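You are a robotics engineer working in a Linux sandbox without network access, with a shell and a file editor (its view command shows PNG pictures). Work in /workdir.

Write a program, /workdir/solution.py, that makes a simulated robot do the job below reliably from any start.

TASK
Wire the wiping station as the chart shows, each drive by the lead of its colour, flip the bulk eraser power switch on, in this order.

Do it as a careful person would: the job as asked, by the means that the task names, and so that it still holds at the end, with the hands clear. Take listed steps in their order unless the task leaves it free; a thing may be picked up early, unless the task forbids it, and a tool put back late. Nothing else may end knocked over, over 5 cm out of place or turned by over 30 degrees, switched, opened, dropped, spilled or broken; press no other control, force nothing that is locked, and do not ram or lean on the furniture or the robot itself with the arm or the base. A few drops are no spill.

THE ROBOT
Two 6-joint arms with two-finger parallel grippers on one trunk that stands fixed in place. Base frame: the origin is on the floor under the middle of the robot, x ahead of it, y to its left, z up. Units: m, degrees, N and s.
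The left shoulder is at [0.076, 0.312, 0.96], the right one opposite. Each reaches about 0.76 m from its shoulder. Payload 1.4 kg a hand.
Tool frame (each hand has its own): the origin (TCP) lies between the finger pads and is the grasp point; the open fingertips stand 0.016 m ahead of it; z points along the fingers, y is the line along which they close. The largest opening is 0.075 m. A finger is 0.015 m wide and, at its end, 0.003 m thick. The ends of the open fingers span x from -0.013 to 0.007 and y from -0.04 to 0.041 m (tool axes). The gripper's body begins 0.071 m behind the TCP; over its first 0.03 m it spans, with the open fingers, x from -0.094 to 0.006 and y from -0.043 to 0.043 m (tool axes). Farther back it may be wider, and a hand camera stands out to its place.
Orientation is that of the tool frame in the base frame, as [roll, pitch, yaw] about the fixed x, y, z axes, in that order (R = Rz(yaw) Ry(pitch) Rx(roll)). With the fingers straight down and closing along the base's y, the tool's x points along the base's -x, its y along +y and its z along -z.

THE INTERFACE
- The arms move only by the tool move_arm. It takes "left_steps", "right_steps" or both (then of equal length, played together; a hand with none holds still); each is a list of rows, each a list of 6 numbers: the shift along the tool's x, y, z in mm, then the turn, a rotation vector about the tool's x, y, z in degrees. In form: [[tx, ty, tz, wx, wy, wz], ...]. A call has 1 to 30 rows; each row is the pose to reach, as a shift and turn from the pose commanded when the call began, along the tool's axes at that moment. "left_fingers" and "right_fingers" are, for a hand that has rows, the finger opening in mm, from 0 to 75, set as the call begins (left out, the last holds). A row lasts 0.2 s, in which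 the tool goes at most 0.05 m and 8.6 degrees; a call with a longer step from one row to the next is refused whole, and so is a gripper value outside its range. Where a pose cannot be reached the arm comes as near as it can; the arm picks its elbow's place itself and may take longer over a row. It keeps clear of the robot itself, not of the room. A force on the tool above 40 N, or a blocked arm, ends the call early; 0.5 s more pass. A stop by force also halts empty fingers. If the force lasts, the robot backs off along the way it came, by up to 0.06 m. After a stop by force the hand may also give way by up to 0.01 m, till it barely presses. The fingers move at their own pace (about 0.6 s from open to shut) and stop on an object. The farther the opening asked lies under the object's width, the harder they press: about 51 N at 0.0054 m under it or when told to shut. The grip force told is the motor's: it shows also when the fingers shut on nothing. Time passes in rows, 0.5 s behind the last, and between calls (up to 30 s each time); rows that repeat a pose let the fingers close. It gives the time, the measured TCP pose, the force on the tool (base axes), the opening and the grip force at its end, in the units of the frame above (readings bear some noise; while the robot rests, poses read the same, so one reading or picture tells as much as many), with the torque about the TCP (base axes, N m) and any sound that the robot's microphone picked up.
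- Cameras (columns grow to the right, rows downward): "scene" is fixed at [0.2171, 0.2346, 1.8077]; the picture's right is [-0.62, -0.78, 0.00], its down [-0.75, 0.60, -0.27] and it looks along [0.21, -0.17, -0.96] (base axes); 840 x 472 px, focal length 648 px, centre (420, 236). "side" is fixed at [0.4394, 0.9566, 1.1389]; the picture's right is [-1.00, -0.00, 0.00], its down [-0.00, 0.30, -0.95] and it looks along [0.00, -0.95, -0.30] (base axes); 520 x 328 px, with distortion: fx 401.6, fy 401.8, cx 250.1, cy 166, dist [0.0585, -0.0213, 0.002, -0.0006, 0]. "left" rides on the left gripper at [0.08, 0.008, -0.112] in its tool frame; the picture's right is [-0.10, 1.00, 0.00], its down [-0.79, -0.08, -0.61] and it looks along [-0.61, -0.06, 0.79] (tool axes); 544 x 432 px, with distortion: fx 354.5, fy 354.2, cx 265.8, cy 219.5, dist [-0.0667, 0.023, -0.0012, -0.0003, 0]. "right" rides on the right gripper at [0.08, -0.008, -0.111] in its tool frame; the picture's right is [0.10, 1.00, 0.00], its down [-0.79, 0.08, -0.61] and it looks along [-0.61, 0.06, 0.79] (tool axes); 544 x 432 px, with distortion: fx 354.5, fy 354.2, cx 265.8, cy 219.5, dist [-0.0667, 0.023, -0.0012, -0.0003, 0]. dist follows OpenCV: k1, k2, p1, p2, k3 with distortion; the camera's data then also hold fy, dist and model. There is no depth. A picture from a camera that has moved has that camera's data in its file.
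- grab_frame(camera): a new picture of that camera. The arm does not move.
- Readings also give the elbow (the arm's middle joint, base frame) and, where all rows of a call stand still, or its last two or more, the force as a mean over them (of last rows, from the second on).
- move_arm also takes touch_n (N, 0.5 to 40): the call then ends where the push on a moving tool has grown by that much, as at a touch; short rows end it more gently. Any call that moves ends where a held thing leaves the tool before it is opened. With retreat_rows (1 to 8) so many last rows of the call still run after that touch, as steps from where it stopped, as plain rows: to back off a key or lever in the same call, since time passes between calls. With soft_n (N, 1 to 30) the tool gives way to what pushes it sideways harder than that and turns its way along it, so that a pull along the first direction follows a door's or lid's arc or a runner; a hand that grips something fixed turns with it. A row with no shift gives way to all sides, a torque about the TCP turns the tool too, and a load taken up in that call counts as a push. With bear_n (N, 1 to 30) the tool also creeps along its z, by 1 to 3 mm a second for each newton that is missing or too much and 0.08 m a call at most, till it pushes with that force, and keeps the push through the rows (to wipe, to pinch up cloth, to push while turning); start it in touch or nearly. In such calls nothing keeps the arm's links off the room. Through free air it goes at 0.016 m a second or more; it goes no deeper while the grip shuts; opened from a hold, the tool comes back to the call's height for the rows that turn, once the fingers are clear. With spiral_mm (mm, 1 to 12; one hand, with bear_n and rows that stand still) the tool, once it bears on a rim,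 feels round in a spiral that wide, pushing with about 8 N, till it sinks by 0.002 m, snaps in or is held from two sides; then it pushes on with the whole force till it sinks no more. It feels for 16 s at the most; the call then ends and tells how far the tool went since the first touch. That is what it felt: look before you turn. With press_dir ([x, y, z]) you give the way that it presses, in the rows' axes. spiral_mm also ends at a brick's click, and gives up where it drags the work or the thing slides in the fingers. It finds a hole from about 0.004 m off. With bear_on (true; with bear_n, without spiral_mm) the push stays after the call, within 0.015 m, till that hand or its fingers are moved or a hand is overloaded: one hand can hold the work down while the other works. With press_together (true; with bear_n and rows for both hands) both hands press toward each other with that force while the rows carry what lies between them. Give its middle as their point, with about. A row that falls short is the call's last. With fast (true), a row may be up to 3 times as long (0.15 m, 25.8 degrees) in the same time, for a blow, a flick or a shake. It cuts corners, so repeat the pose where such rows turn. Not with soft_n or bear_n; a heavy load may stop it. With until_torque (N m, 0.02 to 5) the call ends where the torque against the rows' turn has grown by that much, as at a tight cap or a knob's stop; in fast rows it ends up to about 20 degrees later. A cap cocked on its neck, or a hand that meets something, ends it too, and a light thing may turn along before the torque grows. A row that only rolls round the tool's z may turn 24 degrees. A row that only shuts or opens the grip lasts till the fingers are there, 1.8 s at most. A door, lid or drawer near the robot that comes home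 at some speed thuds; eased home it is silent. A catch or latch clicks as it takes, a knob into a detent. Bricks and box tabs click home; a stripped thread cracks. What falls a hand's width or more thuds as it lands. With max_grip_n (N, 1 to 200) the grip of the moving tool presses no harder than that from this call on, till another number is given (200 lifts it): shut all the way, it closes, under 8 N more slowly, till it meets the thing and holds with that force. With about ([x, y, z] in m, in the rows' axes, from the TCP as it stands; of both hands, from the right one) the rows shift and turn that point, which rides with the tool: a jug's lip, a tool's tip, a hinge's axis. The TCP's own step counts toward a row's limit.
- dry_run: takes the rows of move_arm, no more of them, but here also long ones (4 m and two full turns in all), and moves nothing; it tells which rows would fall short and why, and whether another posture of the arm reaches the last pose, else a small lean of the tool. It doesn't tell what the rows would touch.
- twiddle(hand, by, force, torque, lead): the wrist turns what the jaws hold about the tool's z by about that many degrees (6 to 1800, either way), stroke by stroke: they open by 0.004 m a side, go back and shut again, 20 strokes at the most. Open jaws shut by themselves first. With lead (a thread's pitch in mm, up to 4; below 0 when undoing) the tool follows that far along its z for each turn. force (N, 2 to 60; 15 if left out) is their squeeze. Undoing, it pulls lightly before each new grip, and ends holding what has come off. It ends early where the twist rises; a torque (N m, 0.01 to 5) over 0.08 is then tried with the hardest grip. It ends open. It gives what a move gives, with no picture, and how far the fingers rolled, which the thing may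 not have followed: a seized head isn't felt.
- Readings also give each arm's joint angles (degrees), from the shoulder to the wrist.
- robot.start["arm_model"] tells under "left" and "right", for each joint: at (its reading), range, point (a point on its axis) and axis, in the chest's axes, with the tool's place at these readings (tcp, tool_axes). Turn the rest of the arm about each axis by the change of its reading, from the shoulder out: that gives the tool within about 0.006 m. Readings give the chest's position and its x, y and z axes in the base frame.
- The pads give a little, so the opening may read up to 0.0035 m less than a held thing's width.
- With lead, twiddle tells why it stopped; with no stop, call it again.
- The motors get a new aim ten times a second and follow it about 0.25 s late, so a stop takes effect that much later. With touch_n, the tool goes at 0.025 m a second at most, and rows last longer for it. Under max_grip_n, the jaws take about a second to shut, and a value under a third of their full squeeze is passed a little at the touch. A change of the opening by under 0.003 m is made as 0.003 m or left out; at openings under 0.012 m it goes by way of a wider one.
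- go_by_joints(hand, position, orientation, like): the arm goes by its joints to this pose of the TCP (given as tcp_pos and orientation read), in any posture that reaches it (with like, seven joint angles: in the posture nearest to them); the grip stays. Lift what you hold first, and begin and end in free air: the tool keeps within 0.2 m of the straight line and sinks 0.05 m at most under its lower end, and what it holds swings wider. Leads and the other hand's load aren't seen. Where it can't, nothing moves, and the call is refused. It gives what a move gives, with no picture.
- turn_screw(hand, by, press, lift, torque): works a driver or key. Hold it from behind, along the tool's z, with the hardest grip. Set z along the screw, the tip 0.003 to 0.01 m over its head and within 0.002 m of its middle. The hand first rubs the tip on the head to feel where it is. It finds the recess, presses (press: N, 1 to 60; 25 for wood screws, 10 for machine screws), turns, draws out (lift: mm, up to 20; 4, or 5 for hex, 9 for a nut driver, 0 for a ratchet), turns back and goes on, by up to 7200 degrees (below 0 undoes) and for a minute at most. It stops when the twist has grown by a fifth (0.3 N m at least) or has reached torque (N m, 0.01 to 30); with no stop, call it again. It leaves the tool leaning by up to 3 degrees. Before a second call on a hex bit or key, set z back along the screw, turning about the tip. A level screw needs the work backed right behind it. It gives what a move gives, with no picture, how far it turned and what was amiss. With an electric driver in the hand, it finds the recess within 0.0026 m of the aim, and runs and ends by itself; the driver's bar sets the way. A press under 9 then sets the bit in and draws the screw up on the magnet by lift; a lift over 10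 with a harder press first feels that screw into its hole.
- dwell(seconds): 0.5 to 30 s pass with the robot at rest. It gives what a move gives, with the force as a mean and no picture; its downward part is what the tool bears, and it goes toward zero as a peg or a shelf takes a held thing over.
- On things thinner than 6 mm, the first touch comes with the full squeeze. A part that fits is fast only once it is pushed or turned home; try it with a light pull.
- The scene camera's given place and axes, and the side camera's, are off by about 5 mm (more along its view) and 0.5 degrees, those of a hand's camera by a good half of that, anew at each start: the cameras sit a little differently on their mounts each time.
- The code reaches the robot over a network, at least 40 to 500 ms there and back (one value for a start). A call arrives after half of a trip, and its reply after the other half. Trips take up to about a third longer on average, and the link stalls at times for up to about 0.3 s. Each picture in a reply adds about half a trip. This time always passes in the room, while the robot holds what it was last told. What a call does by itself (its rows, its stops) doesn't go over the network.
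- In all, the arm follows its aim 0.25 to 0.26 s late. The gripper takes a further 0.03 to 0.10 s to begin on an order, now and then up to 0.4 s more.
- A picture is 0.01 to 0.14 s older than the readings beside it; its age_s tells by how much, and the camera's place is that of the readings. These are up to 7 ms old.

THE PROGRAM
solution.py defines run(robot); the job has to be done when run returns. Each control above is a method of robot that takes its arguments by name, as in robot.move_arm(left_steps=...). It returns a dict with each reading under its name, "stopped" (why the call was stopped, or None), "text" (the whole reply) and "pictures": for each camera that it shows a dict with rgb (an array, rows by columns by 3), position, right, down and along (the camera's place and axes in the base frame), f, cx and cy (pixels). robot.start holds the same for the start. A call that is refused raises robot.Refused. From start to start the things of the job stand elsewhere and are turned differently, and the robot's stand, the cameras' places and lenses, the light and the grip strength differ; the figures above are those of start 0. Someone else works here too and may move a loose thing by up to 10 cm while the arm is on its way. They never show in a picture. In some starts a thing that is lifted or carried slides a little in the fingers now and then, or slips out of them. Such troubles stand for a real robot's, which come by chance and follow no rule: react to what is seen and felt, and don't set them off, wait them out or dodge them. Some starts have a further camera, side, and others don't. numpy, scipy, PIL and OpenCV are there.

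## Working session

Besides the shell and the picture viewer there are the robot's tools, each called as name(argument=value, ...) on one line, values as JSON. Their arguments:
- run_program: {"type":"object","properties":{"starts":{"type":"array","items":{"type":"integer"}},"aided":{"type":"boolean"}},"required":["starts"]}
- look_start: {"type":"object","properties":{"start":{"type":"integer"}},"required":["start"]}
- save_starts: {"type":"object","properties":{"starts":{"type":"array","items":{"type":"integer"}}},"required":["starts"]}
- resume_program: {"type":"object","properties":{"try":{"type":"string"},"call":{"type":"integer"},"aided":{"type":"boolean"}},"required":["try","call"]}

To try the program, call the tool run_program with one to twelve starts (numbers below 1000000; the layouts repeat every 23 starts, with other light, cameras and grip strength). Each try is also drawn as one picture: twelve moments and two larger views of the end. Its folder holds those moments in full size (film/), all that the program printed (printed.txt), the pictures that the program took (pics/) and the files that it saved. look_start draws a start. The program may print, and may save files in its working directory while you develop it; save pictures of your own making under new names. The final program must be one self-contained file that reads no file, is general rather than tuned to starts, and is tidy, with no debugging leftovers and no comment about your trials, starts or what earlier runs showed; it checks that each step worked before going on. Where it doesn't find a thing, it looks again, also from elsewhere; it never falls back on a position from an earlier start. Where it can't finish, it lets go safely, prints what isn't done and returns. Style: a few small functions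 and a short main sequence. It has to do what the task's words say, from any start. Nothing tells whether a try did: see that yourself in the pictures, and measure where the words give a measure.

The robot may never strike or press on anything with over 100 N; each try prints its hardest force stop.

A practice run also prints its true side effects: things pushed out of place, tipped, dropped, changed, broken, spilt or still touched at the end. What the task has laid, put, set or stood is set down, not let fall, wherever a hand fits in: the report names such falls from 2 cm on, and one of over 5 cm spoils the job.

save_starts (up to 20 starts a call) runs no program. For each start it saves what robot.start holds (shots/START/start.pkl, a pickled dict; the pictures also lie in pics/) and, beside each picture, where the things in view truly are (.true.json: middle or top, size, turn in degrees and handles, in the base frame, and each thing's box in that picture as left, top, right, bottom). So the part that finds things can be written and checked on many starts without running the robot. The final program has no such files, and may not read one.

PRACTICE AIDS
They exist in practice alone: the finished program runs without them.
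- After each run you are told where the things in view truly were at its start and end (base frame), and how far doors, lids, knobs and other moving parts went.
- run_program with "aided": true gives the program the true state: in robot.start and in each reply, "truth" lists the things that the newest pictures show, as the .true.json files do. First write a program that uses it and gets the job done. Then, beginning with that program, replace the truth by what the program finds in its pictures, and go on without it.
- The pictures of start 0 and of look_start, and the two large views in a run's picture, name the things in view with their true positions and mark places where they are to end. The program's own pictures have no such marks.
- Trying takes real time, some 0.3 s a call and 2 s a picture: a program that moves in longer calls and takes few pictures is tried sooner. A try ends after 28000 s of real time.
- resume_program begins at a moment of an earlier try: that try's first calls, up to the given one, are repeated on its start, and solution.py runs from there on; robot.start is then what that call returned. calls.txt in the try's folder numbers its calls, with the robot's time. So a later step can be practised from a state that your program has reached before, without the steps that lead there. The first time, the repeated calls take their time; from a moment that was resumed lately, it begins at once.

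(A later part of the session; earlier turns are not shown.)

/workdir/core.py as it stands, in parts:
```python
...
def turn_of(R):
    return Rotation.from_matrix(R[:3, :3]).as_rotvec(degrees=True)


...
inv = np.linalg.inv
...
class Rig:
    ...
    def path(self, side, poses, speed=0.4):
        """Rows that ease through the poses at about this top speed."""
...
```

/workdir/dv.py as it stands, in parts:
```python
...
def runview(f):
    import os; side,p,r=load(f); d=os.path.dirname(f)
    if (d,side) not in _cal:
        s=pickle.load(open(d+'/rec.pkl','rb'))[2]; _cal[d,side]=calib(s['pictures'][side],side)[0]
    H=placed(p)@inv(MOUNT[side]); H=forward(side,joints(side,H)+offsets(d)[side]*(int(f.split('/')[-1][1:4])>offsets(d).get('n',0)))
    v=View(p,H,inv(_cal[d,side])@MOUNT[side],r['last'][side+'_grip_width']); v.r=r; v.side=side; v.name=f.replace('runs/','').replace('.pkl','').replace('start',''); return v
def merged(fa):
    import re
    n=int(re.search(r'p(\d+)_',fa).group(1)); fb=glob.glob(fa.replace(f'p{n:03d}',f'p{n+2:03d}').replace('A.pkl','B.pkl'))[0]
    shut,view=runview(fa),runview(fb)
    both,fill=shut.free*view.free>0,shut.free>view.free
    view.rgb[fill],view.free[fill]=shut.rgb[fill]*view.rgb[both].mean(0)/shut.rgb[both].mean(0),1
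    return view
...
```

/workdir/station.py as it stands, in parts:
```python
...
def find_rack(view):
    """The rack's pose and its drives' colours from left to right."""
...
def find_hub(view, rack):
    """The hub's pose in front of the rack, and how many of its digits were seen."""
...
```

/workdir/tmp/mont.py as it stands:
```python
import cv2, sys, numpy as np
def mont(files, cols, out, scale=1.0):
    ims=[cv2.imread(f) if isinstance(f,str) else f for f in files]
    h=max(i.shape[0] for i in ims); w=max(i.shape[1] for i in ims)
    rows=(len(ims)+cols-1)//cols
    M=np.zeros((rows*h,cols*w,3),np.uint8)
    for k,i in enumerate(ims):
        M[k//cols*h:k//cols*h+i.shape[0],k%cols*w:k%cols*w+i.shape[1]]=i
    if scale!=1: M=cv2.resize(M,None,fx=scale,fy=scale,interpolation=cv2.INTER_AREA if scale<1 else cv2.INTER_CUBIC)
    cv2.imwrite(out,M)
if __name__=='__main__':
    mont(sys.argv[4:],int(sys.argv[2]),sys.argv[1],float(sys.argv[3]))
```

View /workdir/start0/pics/000_scene.png

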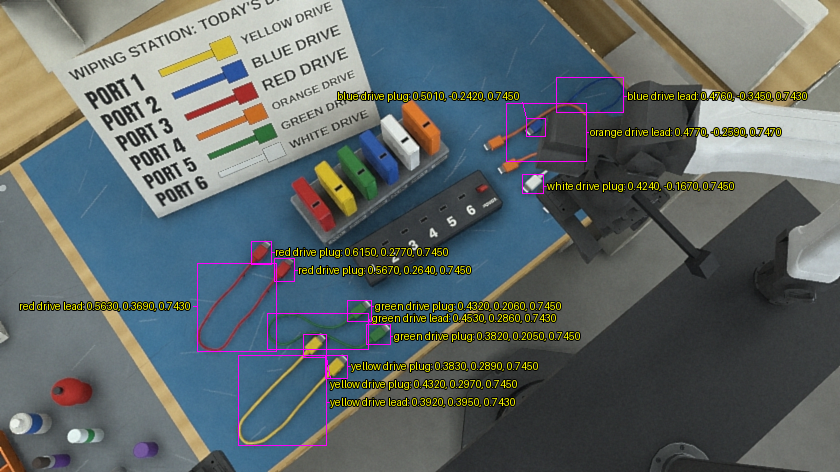

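```bash
cd /workdir && cat > tmp/hz.py <<'EOF'
import sys; sys.path.insert(0,'/workdir')
from dv import *
from station import *
from multiprocessing import Pool
def job(f):
    v=merged(f); rack,o,q=find_rack(v); hub,n=find_hub(v,rack); R=inv(rack)@hub
    if q<.7 or n<5: return None
    return f[5:16],v.side[0],np.r_[R[:3,3]*1000,turn_of(R)].round(1),round(q,2),n
fs=sorted(glob.glob('runs/023_start*/p*surveyA.pkl'))
fs=[f for f in fs if runview(f).hand[2,3]<1.02]
for r in Pool(2).map(job,fs):
    if r: print(*r)
EOF
python3 tmp/hz.py; grep -h -A1 'depths' runs/023_start*/log.txt | grep depths | head -30
```

```text
023_start0/ l [-103.7   -2.4  -75.7    0.     0.    -6. ] 1.07 6
023_start0/ r [-103.6   -2.4  -75.8    0.     0.    -5.9] 1.04 6
023_start1/ l [-117.     1.9  -76.1    0.     0.     8.2] 1.13 5
023_start1/ r [-118.     2.2  -74.8    0.     0.     8.3] 1.03 6
023_start10 l [-103.    23.6  -75.2    0.     0.    -1. ] 1.01 6
023_start10 r [-102.8   23.6  -75.6    0.     0.    -1. ] 1.0 6
023_start13 l [-121.5   17.9  -75.9    0.     0.     3.1] 1.08 6
023_start13 r [-120.9   18.2  -77.9   -0.    -0.     3. ] 0.89 6
023_start2/ l [-102.5   -5.   -75.1    0.     0.     6.1] 0.96 6
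023_start2/ r [-102.7   -5.3  -75.1    0.     0.     6.3] 0.91 6
023_start7/ l [-102.6    9.3  -75.3    0.     0.     5.1] 1.17 6
023_start7/ r [-103.6    9.6  -72.7    0.1    0.     5.1] 0.96 6
023_start8/ l [-102.9   15.1  -75.5    0.     0.    -5.8] 1.08 6
023_start8/ r [-103.5   15.1  -75.2    0.     0.    -5.7] 1.14 6
023_start9/ l [-122.3   27.1  -75.9    0.     0.    -0.3] 1.09 6
023_start9/ r [-122.1   27.2  -76.3    0.     0.    -0.4] 1.04 6
      depths [2.25] miss [ 3.7  1.7 -0. ]
      depths [2.25 2.25] miss [ 4.8  1.8 -0. ]
      depths [2.25 2.25 1.5 ] miss [ 6.7 -0.6 -0.1]
      depths [-2.55] miss [ 2.6 -3.4 -0. ]
      depths [-2.55 -2.7 ] miss [ 4.2 -0.2 -0. ]
      depths [1.05] miss [ 2.9  2.3 -0. ]
      depths [1.05 0.9 ] miss [ 6.6  1.7 -0. ]
      depths [1.05 0.9  0.75] miss [ 6.   0.3 -0. ]
      depths [-6.] miss [-0.8 -3.2 -0.4]
      depths [-6. -6.] miss [ 5.8 -0.1 -0.4]
      depths [-5.7] miss [ -1.4 -10.1   0. ]
      depths [-5.7 -6. ] miss [ 1.7 -6.3 -0.2]
      depths [-5.7 -6.  -6. ] miss [ 3.6 -5.6 -0.2]
      depths [-5.7 -6.  -6.  -6. ] miss [ 5.3 -4.9 -0.2]
      depths [-5.1] miss [-0.6 -0.4 -0. ]
      depths [-5.1 -6. ] miss [ 4.  -0.5 -0.3]
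      depths [-6.] miss [-2.4 -0.4 -1.7]
      depths [-6. -6.] miss [-2.3 -0.2 -3. ]
      depths [-6.] miss [-1.5  0.2 -0.5]
      depths [-6. -6.] miss [-1.4 -0.  -1.9]
      depths [-3.45] miss [ 0.6  1.9 -0. ]
      depths [-3.45 -3.3 ] miss [ 4.6 -0.3 -0. ]
      depths [-6.] miss [-4.6 -0.8 -0.6]
      depths [-6.    1.65] miss [17.4  1.3  0. ]
```

```bash
cd /workdir && for d in runs/023_start*; do echo $d; grep -v '^  #' $d/log.txt | grep -E 'hub|drive|depths|held|SEAT|CAUGHT' | cut -c1-150; done | head -120
```

```text
runs/023_start0
CAUGHT 0.0161 -0.3 TRUE [0.389, 0.03, 0.881] y42 t4
CAUGHT 0.0161 -1.9 TRUE [0.382, 0.003, 0.855] y-62 t3
   yellow drive 066_lgauge q 1.03 miss [-52.9   4.3  29.1] [ 0.7  2.  -0.3]  TRUE [0.538, 0.12, 0.892] y-2 t1
   yellow drive 068_lgauge q 0.97 miss [-5.4  2.7 15.9] [0.2 0.1 0.5]  TRUE [0.585, 0.119, 0.879] y-1 t1
   held -1.8999999999999981 0.0161
   yellow drive 070_lland q 0.91 miss [1.4 1.7 0.4] [0.  0.3 0.2]  TRUE [0.591, 0.118, 0.866] y-1 t1
      depths [2.25] miss [ 3.7  1.7 -0. ]
   yellow drive 072_lland q 0.89 miss [ 4.8  1.8 -0. ] [0.2 0.5 0.1]  TRUE [0.592, 0.118, 0.866] y-1 t0
      depths [2.25 2.25] miss [ 4.8  1.8 -0. ]
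   yellow drive 074_lland q 0.93 miss [ 6.7 -0.6 -0.1] [0.  0.2 0.3]  TRUE [0.594, 0.116, 0.866] y-1 t0
      depths [2.25 2.25 1.5 ] miss [ 6.7 -0.6 -0.1]
   yellow drive 076_ldraw_back q 0.92 miss [ 0.5  0.2 -3.8] [-0.5 -0.6  0.8]  TRUE [0.588, 0.116, 0.862] y0 t1
SEAT 17 snap
   yellow drive 078_lseat q 0.9 miss [ 0.6  0.1 -8.8] [-0.1 -0.7  0. ] snap TRUE [0.588, 0.116, 0.857] y-1 t1
   yellow hub 083_rgauge q 0.96 miss [-47.3  -4.7  26.8] [0.  1.  2.6]  TRUE [0.446, 0.143, 0.817] y-3 t3
   yellow hub 085_rgauge q 0.99 miss [ 9.3  2.5 28.5] [ 2.  -0.9 -0.5]  TRUE [0.502, 0.143, 0.818] y-6 t5
   held -0.29999999999999816 0.0161
   yellow hub 087_rland q 0.97 miss [ 5.2 -3.4 -0.4] [-0.3  0.4  0. ]  TRUE [0.497, 0.139, 0.79] y-6 t3
      depths [-2.55] miss [ 2.6 -3.4 -0. ]
   yellow hub 089_rland q 1.01 miss [ 4.2 -0.2 -0. ] [-0.5  0.6  0.1]  TRUE [0.499, 0.142, 0.79] y-6 t3
      depths [-2.55 -2.7 ] miss [ 4.2 -0.2 -0. ]
   yellow hub 091_rdraw_back q 1.01 miss [-1.3  0.  -2.5] [-1.  -0.1 -0.3]  TRUE [0.493, 0.143, 0.787] y-6 t4
SEAT 17 
   yellow hub 093_rseat q 0.97 miss [-1.1 -0.2 -5.1] [ 0.9 -0.6  0.1]  TRUE [0.493, 0.142, 0.784] y-6 t4
SEAT 22 snap
   yellow hub 095_rseat q 0.98 miss [-1.8  0.  -8.3] [0.6 0.9 0.2] snap TRUE [0.493, 0.142, 0.781] y-6 t3
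runs/023_start1
CAUGHT 0.016 -2.1 TRUE [0.397, 0.03, 0.844] y-38 t1
CAUGHT 0.0 -0.3 TRUE [0.425, 0.034, 0.879] y87 t14
CAUGHT 0.0 -1.5 TRUE [0.423, 0.038, 0.868] y88 t12
CAUGHT 0.0 3.3 TRUE [0.426, 0.039, 0.866] y87 t12
CAUGHT 0.0 -0.3 TRUE [0.423, 0.044, 0.865] y89 t13
runs/023_start10
CAUGHT 0.0172 0.5 TRUE [0.393, 0.027, 0.901] y47 t3
CAUGHT 0.0166 5.9 TRUE [0.392, 0.028, 0.898] y48 t2
CAUGHT 0.0162 -0.1 TRUE [0.39, 0.027, 0.897] y45 t3
CAUGHT 0.0162 -0.3 TRUE [0.39, 0.044, 0.902] y-62 t2
   green drive 102_lgauge q 0.98 miss [-51.7   8.1  30. ] [ 1.8  1.2 -2.3]  TRUE [0.521, 0.095, 0.896] y0 t7
   green drive 104_lgauge q 0.94 miss [-1.7  6.1 16.5] [0.7 0.3 0.2]  TRUE [0.57, 0.096, 0.882] y2 t6
   held -0.0999999999999955 0.0162
   green drive 106_lland q 0.96 miss [1.9 2.3 0.2] [ 0.   0.3 -0.1]  TRUE [0.574, 0.093, 0.865] y2 t6
      depths [1.05] miss [ 2.9  2.3 -0. ]
   green drive 108_lland q 0.96 miss [ 6.6  1.7 -0. ] [0.3 0.  0.2]  TRUE [0.577, 0.092, 0.865] y2 t6
      depths [1.05 0.9 ] miss [ 6.6  1.7 -0. ]
   green drive 110_lland q 0.97 miss [ 6.   0.3 -0.1] [ 0.2 -0.2  0.2]  TRUE [0.577, 0.091, 0.865] y2 t6
      depths [1.05 0.9  0.75] miss [ 6.   0.3 -0. ]
   green drive 112_ldraw_back q 0.95 miss [ 1.5  0.2 -2.8] [-0.3 -1.2  1. ]  TRUE [0.572, 0.09, 0.863] y3 t5
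SEAT 17 snap
   green drive 114_lseat q 0.94 miss [ 1.1  0.2 -8.5] [-0.2 -0.7  0.1] snap TRUE [0.572, 0.091, 0.857] y2 t5
   green hub 119_rgauge q 0.84 miss [-38.1  -1.7  44.1] [ 1.8 -0.5  0.9]  TRUE [0.425, 0.027, 0.835] y2 t3
   green hub 121_rgauge q 0.84 miss [ 4.  -2.8 20.4] [ 0.3 -1.3 -0.6]  TRUE [0.467, 0.028, 0.811] y1 t3
   held -0.0999999999999955 0.016
   green hub 123_rland q 0.82 miss [ 4.8 -3.2 -1.6] [-0.1  0.7 -0.2]  TRUE [0.468, 0.028, 0.789] y1 t4
      depths [-6.] miss [-0.8 -3.2 -0.4]
   green hub 125_rland q 0.85 miss [ 5.8 -0.1 -0.4] [-0.   0.4 -0.2]  TRUE [0.475, 0.031, 0.79] y1 t4
      depths [-6. -6.] miss [ 5.8 -0.1 -0.4]
   green hub 127_rdraw_back q 0.83 miss [ 1.2 -0.5 -3.7] [ 1.  -0.1 -0.9]  TRUE [0.47, 0.03, 0.786] y0 t4
SEAT 17 
   green hub 129_rseat q 0.87 miss [ 0.7 -0.3 -7.7] [ 0.5  0.2 -0.1]  TRUE [0.469, 0.03, 0.782] y1 t4
SEAT 22 snap
   green hub 131_rseat q 0.86 miss [ 0.4 -0.4 -9.2] [-0.3  0.1 -0.3] snap TRUE [0.469, 0.03, 0.781] y1 t3
runs/023_start13
CAUGHT 0.0179 2.1 TRUE [0.395, 0.027, 0.867] y-51 t1
CAUGHT 0.016 1.7 TRUE [0.396, 0.028, 0.862] y-31 t2
CAUGHT 0.0168 4.3 TRUE [0.389, 0.046, 0.865] y83 t4
CAUGHT 0.0261 11.3 TRUE [0.382, 0.051, 0.869] y27 t3
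CAUGHT 0.025 8.1 TRUE [0.382, 0.053, 0.865] y17 t2
CAUGHT 0.0254 11.1 TRUE [0.379, 0.051, 0.866] y20 t2
runs/023_start2
CAUGHT 0.0165 -4.9 TRUE [0.405, 0.038, 0.872] y41 t3
CAUGHT 0.0168 -0.9 TRUE [0.402, 0.04, 0.87] y32 t3
CAUGHT 0.0174 0.1 TRUE [0.402, 0.038, 0.87] y44 t2
CAUGHT 0.0162 2.3 TRUE [0.399, 0.033, 0.872] y59 t4
CAUGHT 0.0162 3.9 TRUE [0.388, -0.002, 0.856] y-79 t5
   yellow drive 139_lgauge q 0.95 miss [-41.5 -11.8  30.8] [-0.8  1.3  0.7]  TRUE [0.54, 0.113, 0.901] y-5 t4
   yellow drive 141_lgauge q 0.94 miss [ -2.3 -10.4  22.8] [-0.3  0.4 -0.9]  TRUE [0.579, 0.112, 0.893] y-6 t5
   held 3.500000000000003 0.0162
   yellow drive 143_lland q 0.86 miss [  4.1 -10.3  -0.8] [-0.  -0.  -1.8]  TRUE [0.585, 0.111, 0.865] y-7 t5
      depths [-5.7] miss [ -1.4 -10.1   0. ]
   yellow drive 145_lland q 0.84 miss [ 1.7 -6.3 -0.2] [-0.2  0.4 -2.8]  TRUE [0.588, 0.115, 0.865] y-8 t5
      depths [-5.7 -6. ] miss [ 1.7 -6.3 -0.2]
   yellow drive 147_lland q 0.85 miss [ 3.8 -5.6 -0.2] [-0.4  0.4 -3.3]  TRUE [0.59, 0.115, 0.865] y-9 t5
      depths [-5.7 -6.  -6. ] miss [ 3.6 -5.6 -0.2]
   yellow drive 149_lland q 0.83 miss [ 5.5 -4.9 -0.2] [-0.4  0.3 -3.5]  TRUE [0.592, 0.116, 0.866] y-9 t5
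      depths [-5.7 -6.  -6.  -6. ] miss [ 5.3 -4.9 -0.2]
   yellow drive 151_lgauge q 0.93 miss [-33.7   7.7  37.1] [ 0.  -0.2 -1.1]  TRUE [0.554, 0.132, 0.902] y-6 t6
   yellow drive 153_lgauge q 0.9 miss [ 2.3 -3.7 27.3] [-0.2 -0.8 -1. ]  TRUE [0.589, 0.117, 0.893] y-6 t6
   held 3.9000000000000004 0.0159
   yellow drive 155_lland q 0.82 miss [ 4.4 -0.7 -0.8] [-0.4  0.5 -3.4]  TRUE [0.586, 0.121, 0.866] y-9 t5
      depths [-5.1] miss [-0.6 -0.4 -0. ]
   yellow drive 157_lland q 0.81 miss [ 4.  -0.5 -0.3] [-0.4  0.4 -3.7]  TRUE [0.59, 0.121, 0.865] y-9 t5
      depths [-5.1 -6. ] miss [ 4.  -0.5 -0.3]
runs/023_start7
CAUGHT 0.0161 -1.7 TRUE [0.4, 0.021, 0.861] y-47 t2
CAUGHT 0.0259 8.3 TRUE [0.38, 0.039, 0.865] y60 t2
CAUGHT 0.0266 5.7 TRUE [0.387, 0.046, 0.866] y67 t6
CAUGHT 0.0276 3.1 TRUE [0.385, 0.043, 0.863] y60 t5
CAUGHT 0.0255 7.9 TRUE [0.384, 0.043, 0.863] y60 t4
CAUGHT 0.0203 1.5 TRUE [0.389, 0.042, 0.861] y47 t2
runs/023_start8
CAUGHT 0.0162 -0.3 TRUE [0.379, 0.019, 0.894] y28 t5
runs/023_start9
CAUGHT 0.016 -3.3 
CAUGHT 0.0161 -2.5 
   orange drive 063_rgauge q 0.91 miss [-57.   -9.2  20.6] [-1.2  2.6 -2.1]  
   orange drive 065_rgauge q 1.04 miss [ 1.6 -1.1 20.5] [ 0.5 -0.3 -0.9]  
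   held -2.2999999999999963 0.0161
   orange drive 067_rland q 0.94 miss [ 3.4 -0.4 -2.9] [0.  0.1 0.1]  
      depths [-6.] miss [-2.4 -0.4 -1.7]
   orange drive 069_rland q 0.95 miss [-2.3 -0.2 -3. ] [-1.   1.8  0.6]  
      depths [-6. -6.] miss [-2.3 -0.2 -3. ]
SEAT 17 snap
   orange drive 071_rseat q 0.94 miss [-2.1 -0.  -7.8] [ 0.4 -1.3  0.5] snap 
   orange hub 076_lgauge q 1.03 miss [-47.6   7.2  28.8] [ 3.6  1.9 -1.3]  
   orange hub 078_lgauge q 0.99 miss [ 0.2 10.3 20.7] [ 0.6 -0.4  1.3]  
   held -2.7 0.016
   orange hub 080_lland q 1.02 miss [ 4.5  0.1 -1.7] [ 0.2  0.5 -0.1]  
      depths [-6.] miss [-1.5  0.2 -0.5]
   orange hub 082_lland q 1.01 miss [-1.4 -0.  -1.9] [ 0.8  1.3 -0.8]  
```

```bash
cd /workdir && grep -E '^  #(13[6-9]|14[0-9]|15[0-9]) ' runs/023_start2/log.txt | cut -c1-220; ls runs/023_start2/film; cat tmp/show.py; python3 tmp/show.py 3 0.9 runs/023_start2/p139* runs/023_start2/p143* runs/023_start2/p149*
```

```text
  #137 move t=193.4 (1351s) l:[0.4905, 0.1034, 0.9609] w=0.0159 F=[-4.5, 3.6, -1.8] r:[0.5054, -0.0731, 1.0061] w=0.0159 F=[-5.8, -2.5, -2.6] connect  
  #138 move t=194.6 (1360s) l:[0.5295, 0.1115, 0.9102] w=0.0159 F=[-0.9, -0.4, 1.3] gauge  
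  #140 move t=196.3 (1374s) l:[0.5729, 0.107, 0.9073] w=0.0162 F=[-6.2, 1.2, 0.5] gauge  
  #142 move t=200.8 (1419s) l:[0.579, 0.1062, 0.8786] w=0.0162 F=[-0.7, -2.0, 6.9] land  
  #144 move t=205.7 (1465s) l:[0.583, 0.1108, 0.8785] w=0.0162 F=[-2.1, -2.4, 6.8] land  
  #146 move t=210.6 (1518s) l:[0.5851, 0.1116, 0.8787] w=0.0162 F=[-2.4, -3.5, 5.1] land  
  #148 move t=215.5 (1574s) l:[0.5871, 0.1125, 0.8784] w=0.0159 F=[-2.3, -3.2, 6.0] land  
  #150 move t=217.4 (1599s) l:[0.549, 0.123, 0.9202] w=0.0159 F=[4.3, -2.1, -0.6] gauge  
  #152 move t=219.1 (1621s) l:[0.5838, 0.1115, 0.909] w=0.0159 F=[-4.7, 1.4, -0.2] gauge  
  #154 move t=223.8 (1679s) l:[0.5808, 0.1175, 0.8785] w=0.0162 F=[-0.8, -3.6, 6.3] land  
  #156 move t=228.7 (1737s) l:[0.5855, 0.1173, 0.8783] w=0.0162 F=[-2.6, -3.7, 6.7] land  
  #158 move t=233.6 (1793s) l:[0.5869, 0.1169, 0.8785] w=0.0162 F=[-1.2, -4.0, 4.9] land  
00_0s.png
01_18s.png
02_39s.png
03_60s.png
04_78s.png
05_97s.png
06_111s.png
07_132s.png
08_154s.png
09_171s.png
10_206s.png
11_234s.png
import sys,pickle,cv2,glob,numpy as np
sys.path.insert(0,'/workdir/tmp')
from mont import mont
def img(f,flip=True):
    r=pickle.load(open(f,'rb')); k,p=list(r['pictures'].items())[0]; im=(p['rgb'] if p['rgb'].ndim==3 else cv2.imdecode(p['rgb'],1))[...,::-1]
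    if flip and k in('left','right'): im=im[::-1,::-1]
    im=im.copy()
    if k=='scene': im=cv2.resize(im,(544,306),interpolation=cv2.INTER_AREA)
    cv2.putText(im,f.replace('runs/','').replace('.pkl',''),(3,14),0,.5,(0,0,0),3); cv2.putText(im,f.replace('runs/','').replace('.pkl',''),(3,14),0,.5,(0,255,255),1)
    return im
if __name__=='__main__':
    mont([img(f) for f in sys.argv[3:]],int(sys.argv[1]),'/workdir/tmp/a.png',float(sys.argv[2]))
```

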